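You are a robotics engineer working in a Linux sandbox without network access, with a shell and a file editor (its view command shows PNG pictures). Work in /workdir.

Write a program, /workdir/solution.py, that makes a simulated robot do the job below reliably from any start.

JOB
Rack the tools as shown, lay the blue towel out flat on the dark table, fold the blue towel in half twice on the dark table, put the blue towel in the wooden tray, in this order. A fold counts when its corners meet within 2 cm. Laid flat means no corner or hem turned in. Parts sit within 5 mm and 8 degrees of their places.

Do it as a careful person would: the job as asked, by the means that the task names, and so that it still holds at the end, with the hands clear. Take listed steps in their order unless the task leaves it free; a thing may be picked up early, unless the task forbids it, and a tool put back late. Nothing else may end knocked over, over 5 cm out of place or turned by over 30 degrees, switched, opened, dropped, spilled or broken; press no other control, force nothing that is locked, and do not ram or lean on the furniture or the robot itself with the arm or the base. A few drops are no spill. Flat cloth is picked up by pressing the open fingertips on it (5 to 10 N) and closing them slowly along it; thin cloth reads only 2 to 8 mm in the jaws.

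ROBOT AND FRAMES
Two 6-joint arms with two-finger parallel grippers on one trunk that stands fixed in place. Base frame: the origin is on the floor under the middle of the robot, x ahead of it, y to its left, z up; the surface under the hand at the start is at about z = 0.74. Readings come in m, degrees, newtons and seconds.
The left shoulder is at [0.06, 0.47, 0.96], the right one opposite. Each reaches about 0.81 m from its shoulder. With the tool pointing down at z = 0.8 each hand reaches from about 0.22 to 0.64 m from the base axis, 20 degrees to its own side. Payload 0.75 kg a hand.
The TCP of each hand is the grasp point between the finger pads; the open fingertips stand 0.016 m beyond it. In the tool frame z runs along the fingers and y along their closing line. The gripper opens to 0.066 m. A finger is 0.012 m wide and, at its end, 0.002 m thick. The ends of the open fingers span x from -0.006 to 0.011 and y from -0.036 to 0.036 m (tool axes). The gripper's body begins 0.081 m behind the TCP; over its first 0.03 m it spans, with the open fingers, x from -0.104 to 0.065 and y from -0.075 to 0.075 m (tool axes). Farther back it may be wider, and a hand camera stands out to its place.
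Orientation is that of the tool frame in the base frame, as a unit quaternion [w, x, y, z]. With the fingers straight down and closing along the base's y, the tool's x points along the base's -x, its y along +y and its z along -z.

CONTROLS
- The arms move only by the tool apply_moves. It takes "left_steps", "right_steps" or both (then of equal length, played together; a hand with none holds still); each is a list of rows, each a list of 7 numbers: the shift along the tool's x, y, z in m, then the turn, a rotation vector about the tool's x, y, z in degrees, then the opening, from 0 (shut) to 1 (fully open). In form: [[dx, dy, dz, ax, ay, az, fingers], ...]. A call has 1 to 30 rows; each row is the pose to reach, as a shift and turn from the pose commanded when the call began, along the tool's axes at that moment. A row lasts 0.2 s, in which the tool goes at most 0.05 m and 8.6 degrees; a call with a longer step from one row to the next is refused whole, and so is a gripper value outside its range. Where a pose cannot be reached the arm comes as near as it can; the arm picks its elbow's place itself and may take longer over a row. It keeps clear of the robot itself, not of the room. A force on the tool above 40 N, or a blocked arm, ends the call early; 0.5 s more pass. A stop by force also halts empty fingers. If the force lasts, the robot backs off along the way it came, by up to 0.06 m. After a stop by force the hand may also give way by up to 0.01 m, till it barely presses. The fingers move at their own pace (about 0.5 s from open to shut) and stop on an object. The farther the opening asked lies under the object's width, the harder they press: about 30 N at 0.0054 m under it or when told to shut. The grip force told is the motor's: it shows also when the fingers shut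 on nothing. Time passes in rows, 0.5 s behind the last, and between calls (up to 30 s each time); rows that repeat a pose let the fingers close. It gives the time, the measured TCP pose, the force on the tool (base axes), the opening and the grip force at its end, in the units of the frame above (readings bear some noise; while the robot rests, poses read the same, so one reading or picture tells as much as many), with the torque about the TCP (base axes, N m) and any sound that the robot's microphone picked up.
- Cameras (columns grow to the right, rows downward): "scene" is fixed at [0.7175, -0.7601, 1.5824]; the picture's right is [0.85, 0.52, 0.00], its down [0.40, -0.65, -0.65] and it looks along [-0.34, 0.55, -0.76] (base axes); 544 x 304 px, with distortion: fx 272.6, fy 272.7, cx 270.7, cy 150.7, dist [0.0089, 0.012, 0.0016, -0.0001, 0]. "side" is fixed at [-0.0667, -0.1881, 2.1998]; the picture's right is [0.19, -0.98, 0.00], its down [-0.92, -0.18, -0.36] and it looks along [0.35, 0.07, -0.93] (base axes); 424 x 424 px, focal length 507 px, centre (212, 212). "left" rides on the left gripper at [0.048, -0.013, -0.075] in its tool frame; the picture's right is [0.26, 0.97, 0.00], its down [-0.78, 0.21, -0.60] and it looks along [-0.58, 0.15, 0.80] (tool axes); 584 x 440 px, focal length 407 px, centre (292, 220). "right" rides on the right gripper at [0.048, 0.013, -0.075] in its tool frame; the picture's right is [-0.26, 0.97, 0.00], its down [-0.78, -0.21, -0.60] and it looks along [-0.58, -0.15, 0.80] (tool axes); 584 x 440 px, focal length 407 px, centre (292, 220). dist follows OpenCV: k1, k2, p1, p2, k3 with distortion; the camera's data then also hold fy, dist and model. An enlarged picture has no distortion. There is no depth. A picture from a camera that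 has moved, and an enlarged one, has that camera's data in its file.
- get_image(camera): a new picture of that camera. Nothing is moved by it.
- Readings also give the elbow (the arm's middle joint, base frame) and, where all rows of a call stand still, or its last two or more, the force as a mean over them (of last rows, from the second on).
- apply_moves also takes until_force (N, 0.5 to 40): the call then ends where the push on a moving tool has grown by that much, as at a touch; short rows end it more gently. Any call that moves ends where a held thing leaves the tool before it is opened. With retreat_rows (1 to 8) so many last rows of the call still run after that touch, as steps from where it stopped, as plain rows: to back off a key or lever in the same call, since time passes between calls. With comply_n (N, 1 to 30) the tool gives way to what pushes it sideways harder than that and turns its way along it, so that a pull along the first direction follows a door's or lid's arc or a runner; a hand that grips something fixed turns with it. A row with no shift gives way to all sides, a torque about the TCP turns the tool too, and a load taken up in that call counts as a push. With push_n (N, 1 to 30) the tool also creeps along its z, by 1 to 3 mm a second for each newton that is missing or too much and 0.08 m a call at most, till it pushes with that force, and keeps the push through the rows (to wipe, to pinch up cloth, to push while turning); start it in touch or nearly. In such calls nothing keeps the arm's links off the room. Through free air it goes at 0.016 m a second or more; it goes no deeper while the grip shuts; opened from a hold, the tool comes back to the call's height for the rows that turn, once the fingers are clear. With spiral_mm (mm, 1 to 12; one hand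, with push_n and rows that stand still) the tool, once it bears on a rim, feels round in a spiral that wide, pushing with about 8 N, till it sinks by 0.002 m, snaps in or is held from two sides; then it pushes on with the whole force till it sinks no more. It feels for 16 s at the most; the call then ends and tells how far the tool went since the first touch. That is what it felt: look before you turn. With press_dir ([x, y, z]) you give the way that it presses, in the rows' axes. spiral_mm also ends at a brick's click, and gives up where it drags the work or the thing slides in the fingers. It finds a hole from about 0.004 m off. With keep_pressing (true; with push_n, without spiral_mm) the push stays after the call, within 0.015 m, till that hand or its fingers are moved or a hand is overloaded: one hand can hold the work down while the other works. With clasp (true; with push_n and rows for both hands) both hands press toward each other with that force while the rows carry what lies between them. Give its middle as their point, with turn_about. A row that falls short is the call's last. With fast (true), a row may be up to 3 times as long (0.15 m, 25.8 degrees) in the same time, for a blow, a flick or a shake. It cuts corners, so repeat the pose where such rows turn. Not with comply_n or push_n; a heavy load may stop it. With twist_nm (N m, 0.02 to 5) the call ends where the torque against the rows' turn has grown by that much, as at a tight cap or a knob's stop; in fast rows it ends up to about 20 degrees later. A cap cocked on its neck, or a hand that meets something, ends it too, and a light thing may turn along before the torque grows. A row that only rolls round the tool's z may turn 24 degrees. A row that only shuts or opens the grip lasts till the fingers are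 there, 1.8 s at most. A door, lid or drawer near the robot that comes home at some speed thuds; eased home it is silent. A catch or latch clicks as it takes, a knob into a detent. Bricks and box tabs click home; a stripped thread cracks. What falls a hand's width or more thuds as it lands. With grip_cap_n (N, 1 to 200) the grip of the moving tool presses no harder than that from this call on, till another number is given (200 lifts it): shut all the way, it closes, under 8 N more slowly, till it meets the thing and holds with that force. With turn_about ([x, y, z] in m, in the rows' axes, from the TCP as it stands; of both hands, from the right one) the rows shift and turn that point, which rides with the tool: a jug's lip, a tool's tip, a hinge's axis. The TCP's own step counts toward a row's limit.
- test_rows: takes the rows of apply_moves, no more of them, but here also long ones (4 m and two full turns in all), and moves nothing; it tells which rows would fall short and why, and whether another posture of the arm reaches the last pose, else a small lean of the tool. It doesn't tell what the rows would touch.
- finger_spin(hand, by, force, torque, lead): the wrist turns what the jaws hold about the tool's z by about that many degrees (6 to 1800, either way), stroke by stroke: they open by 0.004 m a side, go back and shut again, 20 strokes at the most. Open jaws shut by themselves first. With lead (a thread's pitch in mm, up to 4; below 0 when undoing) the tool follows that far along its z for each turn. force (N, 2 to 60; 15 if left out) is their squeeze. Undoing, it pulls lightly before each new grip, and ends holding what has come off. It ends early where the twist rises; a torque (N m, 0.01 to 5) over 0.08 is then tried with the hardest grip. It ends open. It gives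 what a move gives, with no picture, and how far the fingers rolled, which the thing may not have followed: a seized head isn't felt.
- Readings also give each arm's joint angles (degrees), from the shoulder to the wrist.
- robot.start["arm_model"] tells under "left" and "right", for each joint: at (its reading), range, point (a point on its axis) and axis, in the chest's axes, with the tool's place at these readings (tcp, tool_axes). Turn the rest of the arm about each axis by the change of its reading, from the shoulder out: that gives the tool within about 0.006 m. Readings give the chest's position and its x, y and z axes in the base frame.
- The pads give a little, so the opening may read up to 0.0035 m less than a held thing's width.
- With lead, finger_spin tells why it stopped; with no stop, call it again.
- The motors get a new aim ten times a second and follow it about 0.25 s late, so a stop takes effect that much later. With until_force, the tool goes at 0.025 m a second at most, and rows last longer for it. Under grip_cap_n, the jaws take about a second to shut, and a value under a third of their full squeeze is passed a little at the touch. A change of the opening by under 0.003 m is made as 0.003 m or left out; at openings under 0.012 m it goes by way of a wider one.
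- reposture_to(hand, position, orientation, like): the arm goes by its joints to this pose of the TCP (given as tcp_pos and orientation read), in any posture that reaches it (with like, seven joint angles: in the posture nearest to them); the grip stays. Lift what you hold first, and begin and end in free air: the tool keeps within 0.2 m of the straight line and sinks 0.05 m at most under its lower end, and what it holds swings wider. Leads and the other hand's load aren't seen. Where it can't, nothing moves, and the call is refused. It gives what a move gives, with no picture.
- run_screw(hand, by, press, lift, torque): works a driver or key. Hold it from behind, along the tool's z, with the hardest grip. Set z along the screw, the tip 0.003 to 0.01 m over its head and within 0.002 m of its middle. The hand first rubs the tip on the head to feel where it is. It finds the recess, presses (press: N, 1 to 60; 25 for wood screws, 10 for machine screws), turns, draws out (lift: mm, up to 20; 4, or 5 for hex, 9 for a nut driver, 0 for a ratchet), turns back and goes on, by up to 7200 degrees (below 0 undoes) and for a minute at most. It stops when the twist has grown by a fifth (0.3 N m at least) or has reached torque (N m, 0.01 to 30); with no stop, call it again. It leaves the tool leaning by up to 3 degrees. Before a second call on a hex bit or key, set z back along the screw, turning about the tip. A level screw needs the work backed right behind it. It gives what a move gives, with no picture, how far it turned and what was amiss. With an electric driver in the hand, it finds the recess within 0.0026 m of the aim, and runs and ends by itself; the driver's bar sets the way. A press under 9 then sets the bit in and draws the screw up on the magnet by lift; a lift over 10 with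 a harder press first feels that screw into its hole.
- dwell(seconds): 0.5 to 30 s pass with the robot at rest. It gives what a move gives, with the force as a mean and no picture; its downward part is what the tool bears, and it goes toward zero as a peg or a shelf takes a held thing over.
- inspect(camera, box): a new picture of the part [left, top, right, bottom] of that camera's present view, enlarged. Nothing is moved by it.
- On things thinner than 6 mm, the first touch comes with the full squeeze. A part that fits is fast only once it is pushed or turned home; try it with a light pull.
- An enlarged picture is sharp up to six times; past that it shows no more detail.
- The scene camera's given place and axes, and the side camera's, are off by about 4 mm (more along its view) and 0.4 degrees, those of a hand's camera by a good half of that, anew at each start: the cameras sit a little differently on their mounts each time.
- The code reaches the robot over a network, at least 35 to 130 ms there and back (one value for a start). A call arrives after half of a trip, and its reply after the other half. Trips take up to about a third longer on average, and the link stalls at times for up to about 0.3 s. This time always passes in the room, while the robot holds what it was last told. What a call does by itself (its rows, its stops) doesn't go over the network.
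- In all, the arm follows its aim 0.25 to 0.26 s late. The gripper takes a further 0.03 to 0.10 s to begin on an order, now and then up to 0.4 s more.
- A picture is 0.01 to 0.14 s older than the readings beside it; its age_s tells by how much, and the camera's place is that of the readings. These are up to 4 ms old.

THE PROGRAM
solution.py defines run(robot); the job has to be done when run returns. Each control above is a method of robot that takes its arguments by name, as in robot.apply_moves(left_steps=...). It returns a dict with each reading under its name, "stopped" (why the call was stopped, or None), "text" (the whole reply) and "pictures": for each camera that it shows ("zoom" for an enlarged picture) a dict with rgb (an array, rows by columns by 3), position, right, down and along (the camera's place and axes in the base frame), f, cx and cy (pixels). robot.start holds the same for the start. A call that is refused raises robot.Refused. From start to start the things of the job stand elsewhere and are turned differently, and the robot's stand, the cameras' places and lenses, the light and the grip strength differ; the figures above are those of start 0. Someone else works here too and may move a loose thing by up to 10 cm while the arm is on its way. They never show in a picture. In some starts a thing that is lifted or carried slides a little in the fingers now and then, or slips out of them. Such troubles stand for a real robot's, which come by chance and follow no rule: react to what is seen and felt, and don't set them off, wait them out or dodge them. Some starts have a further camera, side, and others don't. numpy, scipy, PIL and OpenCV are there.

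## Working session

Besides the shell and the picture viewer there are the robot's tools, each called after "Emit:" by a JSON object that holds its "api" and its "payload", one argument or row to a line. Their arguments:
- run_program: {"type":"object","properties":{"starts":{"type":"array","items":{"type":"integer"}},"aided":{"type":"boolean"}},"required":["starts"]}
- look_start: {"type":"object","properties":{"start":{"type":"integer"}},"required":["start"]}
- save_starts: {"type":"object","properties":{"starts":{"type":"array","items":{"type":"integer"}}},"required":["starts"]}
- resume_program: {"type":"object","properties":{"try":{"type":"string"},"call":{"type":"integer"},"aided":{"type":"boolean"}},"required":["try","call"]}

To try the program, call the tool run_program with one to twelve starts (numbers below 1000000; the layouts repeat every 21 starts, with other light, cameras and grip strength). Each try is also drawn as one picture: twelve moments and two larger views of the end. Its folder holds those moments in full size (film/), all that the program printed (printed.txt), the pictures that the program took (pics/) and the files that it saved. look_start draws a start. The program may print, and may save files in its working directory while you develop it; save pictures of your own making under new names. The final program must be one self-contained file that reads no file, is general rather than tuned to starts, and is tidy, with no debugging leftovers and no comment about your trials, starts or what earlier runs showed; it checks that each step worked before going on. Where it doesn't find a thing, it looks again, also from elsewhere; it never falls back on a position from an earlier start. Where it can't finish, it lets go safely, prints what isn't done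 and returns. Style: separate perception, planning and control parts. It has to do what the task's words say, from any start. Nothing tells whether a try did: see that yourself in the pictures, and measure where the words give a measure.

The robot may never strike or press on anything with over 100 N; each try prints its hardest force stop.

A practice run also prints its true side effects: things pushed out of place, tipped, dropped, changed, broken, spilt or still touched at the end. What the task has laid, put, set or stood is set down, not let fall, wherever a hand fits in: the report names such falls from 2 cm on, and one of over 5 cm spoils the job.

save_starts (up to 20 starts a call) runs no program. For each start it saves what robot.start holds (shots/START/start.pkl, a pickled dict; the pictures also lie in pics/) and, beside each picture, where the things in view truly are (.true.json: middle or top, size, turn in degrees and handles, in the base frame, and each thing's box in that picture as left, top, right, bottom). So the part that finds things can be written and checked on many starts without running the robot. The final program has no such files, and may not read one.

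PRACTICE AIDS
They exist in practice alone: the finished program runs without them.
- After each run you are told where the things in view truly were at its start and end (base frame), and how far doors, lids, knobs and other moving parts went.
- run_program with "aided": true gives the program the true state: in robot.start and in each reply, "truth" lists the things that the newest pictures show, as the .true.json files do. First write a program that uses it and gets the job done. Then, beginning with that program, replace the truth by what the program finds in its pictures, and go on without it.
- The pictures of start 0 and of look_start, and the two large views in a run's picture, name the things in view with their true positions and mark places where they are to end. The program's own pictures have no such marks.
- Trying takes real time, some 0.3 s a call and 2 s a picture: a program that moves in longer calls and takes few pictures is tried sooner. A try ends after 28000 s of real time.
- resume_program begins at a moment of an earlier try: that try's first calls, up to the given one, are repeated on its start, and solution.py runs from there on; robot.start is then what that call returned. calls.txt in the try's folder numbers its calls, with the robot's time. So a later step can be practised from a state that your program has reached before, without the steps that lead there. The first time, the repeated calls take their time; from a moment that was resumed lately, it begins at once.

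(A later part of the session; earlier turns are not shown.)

```bash
cd /workdir; wc -l src/*.py exp/dev*.py exp/f13.py; cat src/r_towel.py
```

```text
   302 src/a_geometry.py
   224 src/b_views.py
   117 src/c_things.py
   190 src/d_thing_sight.py
   254 src/e_towel_sight.py
   174 src/g_planning.py
   184 src/h_towel_plan.py
    96 src/i_rack_plan.py
   274 src/m_control.py
   105 src/p_survey.py
   261 src/q_rack.py
   535 src/r_towel.py
    54 exp/dev.py
     9 exp/dev2.py
    74 exp/dev3.py
    24 exp/f13.py
  2877 total
# ======================================================================================
# Control: the towel
# ======================================================================================

TOWEL_SEARCH = np.array([(0.62, -0.35), (0.42, -0.10), (0.40, -0.45), (0.62, 0.0), (0.42, 0.25), (0.65, -0.60)])
TOWEL_STEPS = ("lay the towel flat", "fold it in half", "fold it in half again", "put it in the tray")
STAGE_HEIGHTS = CLOTH_Z + np.array([0.0, 0.0, 0.001, 0.003, 0.009])  # of the towel's outline after so many of the steps


class TowelWork:
    """Spreads, folds and puts away the towel."""

    def __init__(self, body, things):
        self.body, self.arms, self.planners, self.room = body, body.arms, body.planners, body.room
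        self.things = things
        self.place = TOWEL_SEARCH[0]
        self.done = 0  # of its steps
        self.inner = {}
        self.misses = []

    def holds(self, hand):
        return self.arms[hand].grip == 0 and self.arms[hand].width > 0.001

    def park(self, *hands):
        goals = {}
        for hand in hands:
            model, place = self.body.models[hand], np.array([0.36, SIDE[hand] * 0.34, 1.06])
            goals[hand] = model.inverse(Pose(place, attitude(model.heading(place), 10.0)))
        self.body.travel({hand: goal for hand, goal in goals.items() if np.abs(goal - self.arms[hand].command).max() > 1.0})

    def view_from_above(self, hand, place, distance, avoid=()):
        spot = at_height(place, TABLE_Z)
        goal = self.planners[hand].viewpoint(spot, distance, 10.0, avoid=avoid)
        if goal is None:
            return None
        self.body.travel({hand: goal}, hold=2, grips={hand: MAX_OPENING})
        return self.body.look(hand)

    def view_of_place(self, target, views):
        """A view from above by the nearer hand, but rather by one that has taken few of these views."""
        hand = min(HANDS, key=lambda h: length(target - self.body.models[h].shoulder[:2]) + 0.1 * sum(v.model.hand == h for v in views))
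        if length(self.arms[OTHER[hand]].pose.p[:2] - target) < 0.25:
            self.park(OTHER[hand])
        return self.view_from_above(hand, target, 0.40, [view.pose.p for view in views])

    def views_round(self, place):
        """Views of the table either side of this place, by both hands at once; else one view by the nearer hand."""
        goals = {}
        for hand in HANDS:
            spot = at_height(place + [-0.02, 0.11 * SIDE[hand]], TABLE_Z)
            if length((spot - self.body.models[hand].shoulder)[:2]) < 0.68:
                goal = self.planners[hand].viewpoint(spot, 0.45, 14.0, -20.0 * SIDE[hand], other=goals.get(OTHER[hand], False))
                goals.update({} if goal is None else {hand: goal})
        if len(goals) < 2:
            return list(filter(None, [self.view_of_place(place, [])]))
        self.body.travel(goals, hold=2, grips=dict.fromkeys(goals, MAX_OPENING))
        return [self.body.look(hand) for hand in goals]

    def note_place(self, views):
        towel = TowelMap(views)
        if towel.found:
            self.place = towel.centre

    def map_towel(self, z=CLOTH_Z):
        """Look at the towel from above till its whole outline is seen; if it is not at its last place, search the table."""
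        for place in [self.place, *TOWEL_SEARCH]:
            towel = TowelMap(self.views_round(place), z)
            if towel.found:
                break
        else:
            raise Trouble("the towel is not found")
        while len(towel.views) < 5:
            unseen = towel.unseen_rim()
            if len(unseen) < 10 and len(towel.views) >= 2:
                break
            target = towel.centre if len(unseen) < 10 else (towel.centre + unseen[np.argmax(length(unseen - towel.centre))]) / 2
            view = self.view_of_place(target, towel.views)
            better = view and TowelMap(towel.views + [view], z)
            if not (better and better.found):
                break
            towel = better
        self.place = towel.centre
        note('MAP', len(towel.views), 'share %.3f misfit %.4f un %.2f' % (towel.share(), towel.misfit(towel.rectangle().size), towel.unevenness()), towel.rectangle().size, [round(c.flaw, 1) for c in towel.corners()], corners_now(self, False))  #DEV
        return towel

    def work_fingers(self, hands, openings, force, inward, **how):
        """Take the pressing fingers through these openings while the hands go so far toward their inner fingers."""
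        first = self.arms[next(iter(hands))].grip
        t = (openings - first) / (openings[-1] - first + 1e-9)
        quiver = np.outer(np.arange(len(t)) % 2, np.eye(6)[5]) * 0.6 * (inward == 0)
        rows = {hand: resampled(self.arms[hand].model.straight(self.arms[hand].command, self.aim_inward(hand, inward)), t) + quiver for hand in hands}
        self.body.play(rows, dict.fromkeys(hands, openings), **self.body.pushing(hands, force), **how)

    def inward(self, hand):
        return self.inner[hand] * unit(self.arms[hand].aim.R[:2, 1])

    def aim_inward(self, hand, distance):
        return Pose(self.arms[hand].aim.p + at_height(distance * self.inward(hand), 0.0), self.arms[hand].aim.R)

    def touch_down(self, targets, force, **how):
        """From just above the targets, press the fingertips on the cloth."""
        for height in (0.012, 0.002):
            self.body.steer({hand: raised(t, height) for hand, t in targets.items()})
        self.body.press(targets, force, 4, **how)

    def close_on_cloth(self, targets, force, anchored):
        """From just above the targets: press the open fingertips on the cloth and close them slowly along it."""
        self.touch_down(targets, force)
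        for hand in targets: show(self.body, hand, 'pressed %s' % (self.arms[hand].pose.p - targets[hand].p))  #DEV
        self.work_fingers(targets, np.append(np.linspace(PINCH_OPENING, 0.0, 9)[1:], [0.0] * 3), force, anchored * PINCH_OPENING / 2, grip_cap_n=CLOTH_SQUEEZE)
        self.tighten(targets)
        note('pinched', *['%s %.1f/%.0f' % (h, self.arms[h].width * 1e3, self.arms[h].squeeze) for h in targets])  #DEV

    def tighten(self, hands):
        """Shut again the fingers that have stopped on the cloth with too little squeeze."""
        for cap in (0.8 * CLOTH_SQUEEZE, CLOTH_SQUEEZE):
            weak = [hand for hand in hands if self.holds(hand) and self.arms[hand].squeeze < 0.5 * CLOTH_SQUEEZE]
            if weak:
                self.body.set_grips(dict.fromkeys(weak, 0.0), grip_cap_n=cap)

    def hover(self, pinches, opening=PINCH_OPENING):
        """Bring the open hands over their pinches; returns the tool poses on the cloth."""
        if pinches is None:
            note('no pinch plan')  #DEV
            raise Slip
        targets = {hand: self.body.models[hand].forward(pinch.posture) for hand, pinch in pinches.items()}
        self.inner.update({hand: pinch.inner for hand, pinch in pinches.items()})
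        close = len(targets) == 2 and length(targets["left"].p - targets["right"].p) < 0.2
        for back, aside, height in [(0.02, 0.08, 0.09)] * bool(close) + [(0.0, 0.0, 0.06)]:
            self.body.travel({hand: self.body.models[hand].inverse(Pose(t.p + [-back, aside * SIDE[hand], height], t.R)) for hand, t in targets.items()},
                             hold=1, grips=dict.fromkeys(pinches, opening), gap=0.02)
        return targets

    def pinch(self, targets, anchored=False, firmness=1.0):
        """Pinch the cloth below the hands; a hand that gets none of it tries again, with more weight on one finger."""
        self.body.settle({hand: raised(t, 0.028) for hand, t in targets.items()})
        for force, lean in ((8.0, 0.0), (10.0, 1.0), (10.0, -1.0)):
            self.close_on_cloth({hand: Pose(t.p, t.R @ turn(0, lean)) for hand, t in targets.items()}, firmness * force, anchored)
            for hand in targets: self.body.look(hand)  #DEV
            targets = {hand: t for hand, t in targets.items() if not self.holds(hand)}
            if not targets:
                return
            self.open_on_cloth(targets, anchored * PINCH_OPENING / 2)
            self.body.lift(targets, 0.04)
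        self.misses += [t.p[:2] for t in targets.values()]
        raise Slip

    def plan(self, places, **how):
        busy = any(self.holds(hand) or self.arms[hand].fingertip[2] < TABLE_Z + 0.03 for hand in HANDS if hand not in places)
        return plan_pinches(self.planners, places, other=None if busy else False, **how)

    def pinch_tip(self, hand, tip, later_turn=0.0):
        self.pinch(self.hover(self.plan({hand: (tip.place + TIP_DEPTH * tip.inward, tip.inward, 0.0, later_turn)})))

    def lower(self, hands, height, shift=np.zeros(2), floor=CLOTH_Z):
        """Bring the fingertips down to this height over the floor."""
        self.body.settle({hand: tool_at(at_height(self.arms[hand].fingertip[:2] + shift, floor + height), self.arms[hand].pose.R) for hand in hands})

    def open_on_cloth(self, hands, outward):
        """Opened while they press and go so far outward, the fingers pull their pleat smooth again."""
        self.work_fingers(hands, np.append(np.linspace(0.012, PINCH_OPENING, 7), PINCH_OPENING), 5.0, -outward, grip_cap_n=NO_CAP)

    def let_go(self, hands):
        """Open the fingers and draw them up."""
        self.body.set_grips(dict.fromkeys(hands, 0.025), grip_cap_n=NO_CAP)
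        self.body.lift(hands, 0.09)

    def yaws(self, turned=0.0):
        return {hand: yaw_of(arm.aim.R) + turned for hand, arm in self.arms.items()}

    def carry(self, yaws, apart, stations, speed=0.15, hold=0, upright=False):
        """Lead the hands, so far apart from right to left, through these places of their middle and heights without a stop."""
        paths = {hand: self.arms[hand].command[None] for hand in yaws}
        for middle, height in stations:
            starts = {hand: path[-1] for hand, path in paths.items()}
            places = {hand: at_height(np.add(middle, SIDE[hand] * apart / 2), CLOTH_Z + height) for hand in yaws}
            leg = carrying_paths(self.planners, starts, plan_holds(self.planners, places, yaws, starts, upright))
            paths = {hand: np.concatenate([path, leg[hand][1:]]) for hand, path in paths.items()}
        self.body.follow(paths, speed, hold)
        if not all(self.holds(hand) for hand in yaws):
            note('LOST')  #DEV
            raise Slip

    def holding(self):
        return [hand for hand in HANDS if self.holds(hand)]

    def grips(self):
        """The middle between the fingertips that hold the cloth, and the way from the right one to the left."""
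        tips = np.array([self.arms[hand].fingertip[:2] for hand in self.holding()])
        return tips.mean(0), tips[0] - tips[-1]

    def hoist(self, drop, longest=0.0, turned=None, upright=False):
        """Lift the cloth till it hangs free, and draw it taut between the hands, to this span at the most."""
        yaws, (middle, apart) = {hand: self.yaws()[hand] for hand in self.holding()}, self.grips()
        for height, speed in ((0.05, 0.1), (drop + 0.09, 0.18)):
            self.carry(yaws, apart, [(middle, height)], speed, upright=upright)
        span, gain = length(apart), np.inf
        while span < longest - 0.008 and gain > 0.016:
            self.carry(yaws, unit(apart) * min(span + 0.03, longest), [(middle, drop + 0.09)], hold=1)
            gain = length(self.grips()[1]) - span
            span += gain
            note('stretch', span, gain, longest)  #DEV
        turned = wrap(90.0 - bearing(apart)) if turned is None else turned
        return Hang({hand: yaw + turned for hand, yaw in yaws.items()}, span * direction(bearing(apart) + turned), drop, upright)

    def bring(self, hang, *stations, speed=0.12, hold=0, upright=False):
        self.carry(hang.yaws, hang.apart, stations, speed, hold, upright or hang.upright)

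    def sway(self, hang, middle):
        """Swing the cloth to and fro, so that what lies on top of it falls down."""
        self.bring(hang, (middle, hang.drop + 0.09), speed=0.15)
        swing = 0.035 * np.append(np.tile([1.0, 0.0, -1.0, 0.0], 3), [0.0] * 3)
        aims = {hand: self.arms[hand].aim for hand in hang.yaws}
        self.body.play({hand: self.body.models[hand].inverse(Pose(aim.p + np.outer(swing, [1.0, 0.0, 0.0]), aim.R)) for hand, aim in aims.items()})

    def lay_forward(self, hang, end, back=0.0):
        """Let the cloth down before the table, so much farther back, and draw it over the edge till the hands are at the end."""
        start, height = np.array([BEFORE_TABLE - back, end[1]]), min(hang.drop - 0.05, end[0] - BEFORE_TABLE - 0.11)
        self.bring(hang, (start + 2.0 * back * AHEAD, hang.drop + 0.08), speed=0.15, hold=3)
        note('hung', corners_now(self))  #DEV
        if back:
            self.bring(hang, (start, hang.drop + 0.03), hold=1)
        self.bring(hang, (start, height), (end - (height + 0.025) * AHEAD, height))
        self.bring(hang, (end - 0.02 * AHEAD, 0.025), speed=0.10, upright=True)
        self.lower(hang.yaws, 0.007, 0.02 * AHEAD)
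        note('down', corners_now(self), [(self.arms[h].fingertip[:2] * 1e3).round() for h in hang.yaws])  #DEV
        self.let_go(hang.yaws)

    def pin(self, corners, onward):
        """Press the fingertips on the cloth inside these far corners, from where the hands can go on by that shift."""
        places = {hand: (corner - [0.02, 0.035 * SIDE[hand]], LEFTWARD, 0.0, 0.0, 45.0, False, onward) for hand, corner in corners.items()}
        targets = self.hover(self.plan(places), 0.02)
        self.body.settle({hand: raised(t, 0.028) for hand, t in targets.items()})
        self.touch_down(targets, 6.0, keep_pressing=True)

    def drag(self, corners, centre):
        """Slide the pinned far corners to where they belong, and lift the hands."""
        aside = np.clip(centre[1] - (corners["left"][1] + corners["right"][1]) / 2, -0.03, 0.03)
        shifts = {hand: (np.clip(centre[0] + TOWEL_SHORT / 2 - corners[hand][0], 0.02, 0.14), aside + 0.004 * SIDE[hand]) for hand in HANDS}
        self.body.shift({hand: shifted(arm.aim, shifts[hand]) for hand, arm in self.arms.items()}, 0.05, 1, push_n=6.0)
        note('pulled', shifts, corners_now(self))  #DEV
        self.body.lift(HANDS, 0.09)

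    def pull_in(self, towel, centre):
        """Drag the towel that hangs over the table's edge onto the table."""
        corners = {hand: towel.outer_corner([1.0, SIDE[hand]]) for hand in HANDS}
        self.pin(corners, (centre[0] + TOWEL_SHORT / 2 - min(corner[0] for corner in corners.values())) * AHEAD)
< truncated lines 266-303 >
...ight in (max(arm.fingertip[2] - CLOTH_Z, 0.40), 0.04):
                        self.carry({hand: self.yaws()[hand]}, np.zeros(2), [(centre + [0.03, 0.05 * SIDE[hand]], height)])
            if arm.grip == 0:
                self.let_go([hand])

    def pick_heap(self, towel):
        """Pinch an outer tip of the heap with the right hand, a true corner if one shows."""
        rim = towel.outline[::6]
        share, inward, _ = towel.around(rim)
        places = rim + TIP_DEPTH * inward
        cost = 12.0 * share + sum(2.0 * (length(places - miss) < 0.04) for miss in self.misses)
        cost -= sum(1.5 * (length(rim - corner.place) < 0.008) for corner in towel.corners() if corner.flaw < 1.0)
        found = self.plan({"right": (places, inward, cost)})
        if found is None:
            raise Trouble("the towel is out of reach")
        self.park("left")
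        self.pinch(self.hover(found))

    def hang_and_draw(self, tip, way):
        """Let the towel hang from the right hand, then draw it over the table's edge so that its lowest tip trails."""
        arm, none = self.arms["right"], np.zeros(2)
        shoulder, here = arm.model.shoulder[:2], arm.fingertip[:2]
        entry = tip - way * (tip[0] - BEFORE_TABLE) / way[0]
        self.carry({"right": self.yaws()["right"]}, none, [(shoulder + unit(here - shoulder) * min(length(here - shoulder), 0.58), 0.458)], 0.2)
        for station in ((entry, 0.448), (entry, 0.298), (tip + 0.06 * way, 0.298), (tip + 0.38 * way, 0.033)):
            self.carry({"right": bearing(way) + 90.0 * np.sign(self.inner["right"])}, none, [station], 0.18)
        self.lower(["right"], 0.006, 0.015 * way)

    def trailing_corner(self, target, way):
        """The far end of the towel that the right hand has drawn out, as the left hand's camera shows it."""
        views = []
        for _ in range(3):
            views.append(self.view_from_above("left", target, 0.30, [v.pose.p for v in views]))
            if views[-1] is None:
                break
            towel = TowelMap(views)
            if not towel.found:
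                target = target + 0.08 * way
                continue
            target = towel.outline[np.argmax(length(towel.outline - self.arms["right"].fingertip[:2]))]
            tip = towel.tip_near(target, 0.02)
            if tip is not None:
                return towel.corner(tip)
        raise Slip

    def hold_two_points(self, towel):
        """Draw the towel out by tip after tip till it trails by its diagonal, and take the far end with the left hand."""
        tip, way = plan_lane(self.planners, self.room)
        self.pick_heap(towel)
        for least in (0.36, 0.35, 0.30, 0.28):
            self.hang_and_draw(tip, way)
            corner = self.trailing_corner(tip + 0.03 * way, way)
            reach = length(corner.place - self.arms["right"].fingertip[:2])
            note('tip', corner, reach, corners(self.body.robot))  #DEV
            if reach > least:
                self.pinch_tip("left", corner, wrap(-90.0 - bearing(way)))
                return
            self.let_go(["right"])
            self.park("left")
            self.pinch_tip("right", corner)
        raise Slip

    def lay_doubled(self, towel, centre):
        """Lay the towel from the ends of a diagonal, so that its other corners lie open."""
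        self.hold_two_points(towel)
        hang = self.hoist(0.21, TOWEL_DIAGONAL - 2 * TIP_DEPTH - PINCH_OPENING + 0.015)
        self.sway(hang, centre - 0.06 * AHEAD)
        self.lay_forward(hang, centre + 0.10 * AHEAD, 0.01)

    def lay_by_hem(self, towel, centre):
        """Take the best open long edge by its ends, and lay the towel down from it.

        Returns False if no such edge is within reach.
        """
        hems = [hem for hem in towel.hems_from_corners() + towel.hems_on_outline() if hem.length > 0.25]
        note('hems', [(h.length, [(e.place, e.flaw) for e in h.ends]) for h in hems])  #DEV
        for hem in sorted(hems, key=lambda h: sum(0.02 * max(end.flaw, 1.0) + 0.01 * end.place[0] for end in h.ends) - min(h.length, TOWEL_LONG - 0.015)):
            ends = dict(zip(HANDS, sorted(hem.ends, key=lambda end: -end.place[1])))
            apart = ends["left"].place - ends["right"].place
            turned = wrap(90.0 - bearing(apart))
            found = self.plan({hand: (*grip_at(end), 0.0, turned, 15.0 if end.flaw < ROUGH else 60.0) for hand, end in ends.items()}, anchored=True)
            if found is None:
                continue
            self.pinch(self.hover(found), anchored=True)
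            drop = np.hypot(TOWEL_SHORT - HEM_INSET - PINCH_OPENING / 2, max(TOWEL_LONG - hem.length - 0.03, 0.0))
            hang = self.hoist(drop, length(self.grips()[1]) + max(TOWEL_LONG - length(apart), 0.0))
            self.lay_backward(hang, centre)
            return True
        return False

    def spread(self, towel, centre):
        """Work the towel till it lies flat, and return its map."""
        best, stalls, pulls, allowed = 0.0, 0, 0, 1.0
        for _ in range(30):
            if towel.unevenness() < allowed:
                return towel
            share = towel.share()
            allowed += 0.05 * (share > 0.94)
            pulls = pulls + 1 if share > 0.32 and towel.outline[:, 0].min() < TABLE_FRONT + 0.003 and not pulls else 0
            with suppress(Slip, Trouble):
                if pulls:
                    self.pull_in(towel, centre)
                else:
                    best, stalls = max(best, share), 0 if share > min(best + 0.03, 0.92) else stalls + 1
                    if not (share > 0.27 and stalls < 2 and self.lay_by_hem(towel, centre)):
                        best, stalls = 0.0, 0
                        self.lay_doubled(towel, centre)
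            self.set_down(centre)
            self.place = centre
            towel = self.map_towel()
        raise Trouble("the towel does not come to lie flat")

    def fold_sheet(self, towel, fold):
        """Lift the flat towel by the ends of its middle stripe, and lay it with its halves on each other."""
        box = towel.rectangle()
        along, way = box.axes[0] * np.sign(box.axes[0][1]), box.axes[1]
        places = {hand: towel.middle_line(box.centre + SIDE[hand] * (box.size[0] / 2 - 0.025) * along, way) for hand in HANDS}
        targets = self.hover(self.plan({hand: (place, way) for hand, place in places.items()}, slack=0.0))
        bias = towel.middle_from_stripe(way) - TOP_SHORTER[0] * np.sign(way[0])
        for hand, target in targets.items():
            step = way_to_stripe([self.body.look(hand)], (target.p + target.R @ FINGERTIP)[:2], way)
            note('stripe', hand, step, bias)  #DEV
            if step is not None:
                targets[hand] = Pose(target.p + at_height((step + bias) * way, 0.0), target.R)
        self.pinch(targets)
        self.place = fold - TOWEL_SHORT / 4 * AHEAD
        self.lay_forward(self.hoist((TOWEL_SHORT - PINCH_OPENING) / 2), fold - PINCH_OPENING / 2 * AHEAD)

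    def fold_strip(self, towel, fold):
        """Lift the strip by both ends of its middle line, and lay it with its halves on each other.

        Only a pinch at the closed side gets both layers. It raises a ridge across the strip, which the other hand then takes.
        """
        box = towel.rectangle()
        way, outward = box.axes[0], box.axes[1] * np.sign(box.axes[1][0])
        inside = [towel.middle_line(box.centre + side * (box.size[1] / 2 - 0.03) * outward, way) for side in (1.0, -1.0)]
        closed, opened = towel.edge_from(inside[0], outward), towel.edge_from(inside[1], -outward)
        draw = VAR['draw'] * outward
        far, found = plan_ridge(self.planners, closed - VAR['inset'] * outward + draw, opened + OPEN_INSET * outward + draw)
        targets, near = self.hover(found), OTHER[far]
        note('edge', far, closed, opened, [round(np.degrees(np.arccos(-t.R[2, 2]))) for t in targets.values()], [round(yaw_of(t.R)) for t in targets.values()])  #DEV
        targets = {hand: shifted(target, TOP_SHORTER[1] * SIDE[far] * across(outward), 0.002) for hand, target in targets.items()}
        self.body.settle({hand: raised(target, 0.028) for hand, target in targets.items()})
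        self.touch_down({near: targets[near]}, 6.0)
        surface = Pose(at_height(targets[near].p, self.arms[near].pose.p[2]), targets[near].R)
        note('surface', (surface.p - targets[near].p)[2])  #DEV
        self.body.lift([near], 0.02)
        self.body.settle({near: shifted(targets[near], -draw - 0.012 * outward, 0.028)})
        self.pinch({far: shifted(targets[far], -draw)}, firmness=VAR['firm'])
        note('gathered', corners(self.body.robot), spread_of(self.body.robot))  #DEV
        for k in np.arange(VAR.get('steps', 0)):  #DEV
            self.body.steer({far: shifted(targets[far], draw * (k / VAR['steps'] - 1), VAR['tent'])}, 0.04)  #DEV
            self.body.look(near);note('drawn', k, self.arms[far].width, corners(self.body.robot), spread_of(self.body.robot))  #DEV
        self.body.steer({far: raised(targets[far], VAR['tent'])}, 0.04)
        self.body.steer({near: raised(surface, 0.02)})
        self.body.look(near)  #DEV
        note('tent', corners(self.body.robot), spread_of(self.body.robot))  #DEV
        self.body.steer({near: raised(surface, VAR['over'])})
        miss(self.body, near, raised(surface, VAR["over"]));self.body.look(near)  #DEV
        self.body.set_grips({near: 0.0}, 6, grip_cap_n=CLOTH_SQUEEZE)
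        self.body.look(near)  #DEV
        note('gathered', self.arms[near].width, self.arms[near].squeeze, self.grips(), corners(self.body.robot), spread_of(self.body.robot))  #DEV
        if len(self.holding()) < 2:
            raise Slip
        self.place = fold - TOWEL_LONG / 4 * AHEAD
        self.lay_forward(self.hoist((TOWEL_LONG - PINCH_OPENING) / 2, upright=True), fold - PINCH_OPENING / 2 * AHEAD)

    def take_packet(self, towel):
        """Pinch the middle of the second fold. Returns the way out through it.

        The inner finger holds all layers down, and the outer one stays low beside them to push them all up into a pleat.
        """
        box, arm = towel.rectangle(), self.arms["right"]
        outward = box.axes[0] * np.sign(box.axes[0][0])
        edge = towel.edge_from(towel.middle_line(box.centre + (box.size[0] / 2 - 0.03) * outward, across(outward)), outward)
        self.park("left")
        level = self.hover(plan_scoop(self.planners["right"], edge - VAR['bite'] * outward, outward), PACKET_OPENING)["right"]
        gaps, inner = np.append(np.linspace(PACKET_OPENING, 0.0, 16), [0.0] * 3), self.inner["right"]
        poses = scooping(raised(level, 0.004), inner, outward, gaps)
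        first = Pose(poses.p[0], poses.R[0])
        self.body.settle({"right": raised(first, 0.028)})
        self.touch_down({"right": first}, 8.0)
        miss(self.body, 'right', first, 'edge %s' % edge);self.body.look("right")  #DEV
        rows = arm.model.inverse(Pose(poses.p + arm.aim.p - first.p, arm.aim.R @ first.R.T @ poses.R))
        for part in VAR.get('parts', []):  #DEV
            self.body.play({"right": rows[part]}, {"right": gaps[part]}, **self.body.pushing(["right"], 8.0), grip_cap_n=CLOTH_SQUEEZE);self.body.look('right');self.body.look('left')  #DEV
            miss(self.body, 'right', Pose(poses.p[part][-1], poses.R[part][-1]), arm.width);rows = arm.model.inverse(Pose(poses.p + arm.aim.p - poses.p[part][-1], arm.aim.R @ poses.R[part][-1].T @ poses.R))  #DEV
        if 'parts' in VAR: rows, gaps = rows[part.stop - 1:], gaps[part.stop - 1:]  #DEV
        self.body.play({"right": rows[1:]}, {"right": gaps[1:]}, **self.body.pushing(["right"], 8.0), grip_cap_n=CLOTH_SQUEEZE)
        self.tighten(["right"])
        self.body.look("right");miss(self.body, 'right', Pose(poses.p[-1], poses.R[-1]))  #DEV
        note('scooped', arm.width, arm.squeeze, corners(self.body.robot), spread_of(self.body.robot))  #DEV
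        if arm.width < PACKET_THICKNESS:
            self.open_on_cloth(["right"], PINCH_OPENING / 2)
            raise Slip
        return outward

    def find_tray(self):
        """The inside of the tray, from a new look at it."""
        if not self.things.sight_again("tray"):
            raise Trouble("the tray is not found")
        pose = self.things.poses["tray"]
        note('tray', told(self.body, 'tray', pose))  #DEV
        return Rectangle(pose.p[:2], pose.R[:2, :2].T, TRAY_INSIDE)

    def into_tray(self, towel):
        """Take the folded towel by its fold and draw it over the rim into the tray."""
        tray = self.find_tray()
        outward, way = self.take_packet(towel), -tray.axes[0] * np.sign(tray.axes[0][1])
        self.place = tray.centre
        hang = self.hoist(TOWEL_LONG / 2 - 0.01, turned=wrap(bearing(way) - bearing(outward)), upright=True)
        stations = [(tray.centre + along * way, height) for along, height in VAR.get('tray', TRAY_PATH)]
        self.bring(hang, stations[0], speed=0.15, hold=4)
        note('tray', self.arms['right'].width, corners_now(self), spread_of(self.body.robot))  #DEV
        self.bring(hang, *stations[1:], speed=0.10)
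        self.lower(["right"], 0.008, 0.008 * way, TABLE_Z + 0.008)
        note('tray', corners_now(self), spread_of(self.body.robot))  #DEV
        self.let_go(["right"])

    def confirmed(self, tried, towel, leeway):
        """How many of the steps the map shows to hold, after so many were tried."""
        if tried == 4 and towel.is_folded(2, leeway + 0.003) and towel.lies_in(self.find_tray()):
            return 4
        if tried >= 3 and towel.is_folded(2, leeway) and abs(towel.rectangle().axes[0] @ AHEAD) > 0.8:
            return 3
        return 2 if tried >= 2 and towel.is_folded(1, leeway) else 0

    def fold_and_store(self):
        """Do the steps in their order. If a map shows that one has gone wrong, the towel is spread anew."""
        centre, tried, leeway = plan_spot(self.planners, self.room), 0, VAR.get('leeway', 0.0)
        for _ in range(40):
            towel = self.map_towel(STAGE_HEIGHTS[tried])
            self.done = self.confirmed(tried, towel, leeway)
            note('STAGE', tried, self.done, towel.rectangle().size, spread_of(self.body.robot))  #DEV
            if self.done == len(TOWEL_STEPS):
                return
            if self.done == 0:
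                leeway += 0.0007 * (tried > 0)
                towel, self.done = self.spread(towel, centre), 1
                note('FLAT')  #DEV
            tried = self.done + 1
            with suppress(Slip, Trouble):
                if tried == 2:
                    self.fold_sheet(towel, np.array([FIRST_FOLD_X, centre[1]]))
                elif tried == 3:
                    self.fold_strip(towel, plan_packet(self.planners, self.room))
                else:
                    self.into_tray(towel)
            self.set_down(centre)
        raise Trouble("the folds do not come out true")
```

```bash
cd /workdir; cat exp/f13.py; cat exp/f8.py; cat exp/cl10.py; cat exp/r1.py; cat tools/build.sh
```

```text
TMAX=520
def take(W,edge,outward):
    b=W.body;arm=W.arms['right'];r=b.robot;op=VAR['op'];L=VAR['lean']
    def st(tag,look='right'):
        b.look(look);note(tag,'w %.1f/%.0f'%(arm.width*1e3,arm.squeeze),'tip %s'%((arm.fingertip-at_height(edge,TABLE_Z))*1e3).round(),corners(r),spread_of(r))
    def sweep(target,gap,n=4):
        f=eased(n);b.play({'right':resampled(arm.leading(target),np.append(f,1.))},{'right':arm.grip+np.append(f,1.)*(gap-arm.grip)})
    W.park('left')
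    ch=pinch_choices(W.planners['right'],edge+(VAR['out']-op/2)*outward+VAR['side']*across(outward),-outward,slack=0.,other=False)
    t=W.hover({'right':ch[0]},op)['right'];note(round(np.degrees(np.arccos(-t.R[2,2]))))
    t=tool_at(t.p+t.R@FINGERTIP+(op/2*np.sin(np.radians(L))+.001)*UP,turn(2,bearing(outward))@turn(1,L)@turn(2,-bearing(outward))@t.R)
    b.settle({'right':raised(t,.028)})
    W.touch_down({'right':t},4.);miss(b,'right',t);st('down')
    t=Pose(at_height(t.p,arm.pose.p[2]-op/2*np.sin(np.radians(L))),t.R)
    for x,z,gap in VAR['path']:
        sweep(shifted(t,x*outward,z+gap/2*np.sin(np.radians(L))),gap);st('step')
    b.set_grips({'right':0.},3,grip_cap_n=VAR['sq']);W.tighten(['right']);st('shut')
    return outward
def main(robot):
    b,_=boot(robot);T=true_room(b,robot);X=Things(b);W=TowelWork(b,X);W.place=np.array(T['blue towel']['centre'][:2])
    t=T['wooden tray'];b.room.solids.pop('wooden tray');X.put('tray',Pose(at_height(t['centre'],TABLE_Z),turn(2,t['yaw'])));X.sight_again=lambda n:True
    VAR.update(out=.004,side=-.005,op=.066,lean=11.,sq=22.,path=((-.002,-.001,.048),(-.012,.018,.040),(-.027,.030,.036),(-.031,.005,.036),(-.020,.008,.014)),tray=((-.25,.21),(-.20,.165),(-.12,.09),(-.05,.05),(.07,.028)))
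    W.take_packet=lambda towel:take(W,np.array([.484,-.004]),np.array([1.,0.]))
    W.into_tray(None);W.place=np.array(t['centre'][:2]);v=W.view_from_above('right',W.place,.35);note('TRAY',TowelMap([v],CLOTH_Z+.009).rectangle().size,corners(robot),spread_of(robot))
TMAX=520
def main(robot):
    b,_=boot(robot);T=true_room(b,robot);X=Things(b);W=TowelWork(b,X);W.place=np.array(T['blue towel']['centre'][:2])
    t=T['wooden tray'];b.room.solids.pop('wooden tray');X.put('tray',Pose(at_height(t['centre'],TABLE_Z),turn(2,t['yaw'])))
    VAR.update(tent=.018,over=.013,draw=.04,inset=.012,firm=1.2,steps=0,bite=.046,parts=[slice(1,7),slice(7,11)])
    towel=W.map_towel(STAGE_HEIGHTS[2])
    W.fold_strip(towel,plan_packet(b.planners,b.room));towel=W.map_towel(STAGE_HEIGHTS[3]);note('PACKET',towel.rectangle().size,spread_of(robot))
    W.into_tray(towel);towel=W.map_towel(STAGE_HEIGHTS[4]);note('TRAY',towel.rectangle().size,spread_of(robot))
TMAX=640
def main(robot):
    b,_=boot(robot);T=true_room(b,robot);X=Things(b);W=TowelWork(b,X);W.place=np.array(T['blue towel']['centre'][:2])
    t=T['wooden tray'];b.room.solids.pop('wooden tray');X.put('tray',Pose(at_height(t['centre'],TABLE_Z),turn(2,t['yaw'])))
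    if int(hashlib_key(robot))%21==14: remove(b,T,'shaker cap',np.array([.5,.52]))
    v=variant();VAR.update(tent=.015,over=.006,leeway=.006);VAR.update([{},dict(tent=.022,over=.009)][v%2]);note(VAR)
    while 1: W.fold_and_store();note('DONE')
SURVEY_ALWAYS=True;TMAX=520
def main(robot):
    b,views=boot(robot);note('wall',b.room.wall_y);X=Things(b);note('missing',X.search(list(SHAPES),views));K=Racking(b,X)
    for n in PARTS:
        try: K.rack(n)
        except (Slip,Trouble) as e: note('FAIL',n,repr(e),traceback.format_exc().split('\n')[-4:-3]);b.look('left');b.look('scene');break
#!/bin/bash
cd /workdir; (echo 'import os;os.environ["OMP_NUM_THREADS"]=os.environ["OPENBLAS_NUM_THREADS"]="1"'; cat src/*.py exp/dev.py exp/dev2.py exp/dev3.py "$@") > solution.py; python3 -m py_compile solution.py
python3 tools/lint.py solution.py; echo -n 0 > exp/counter
```

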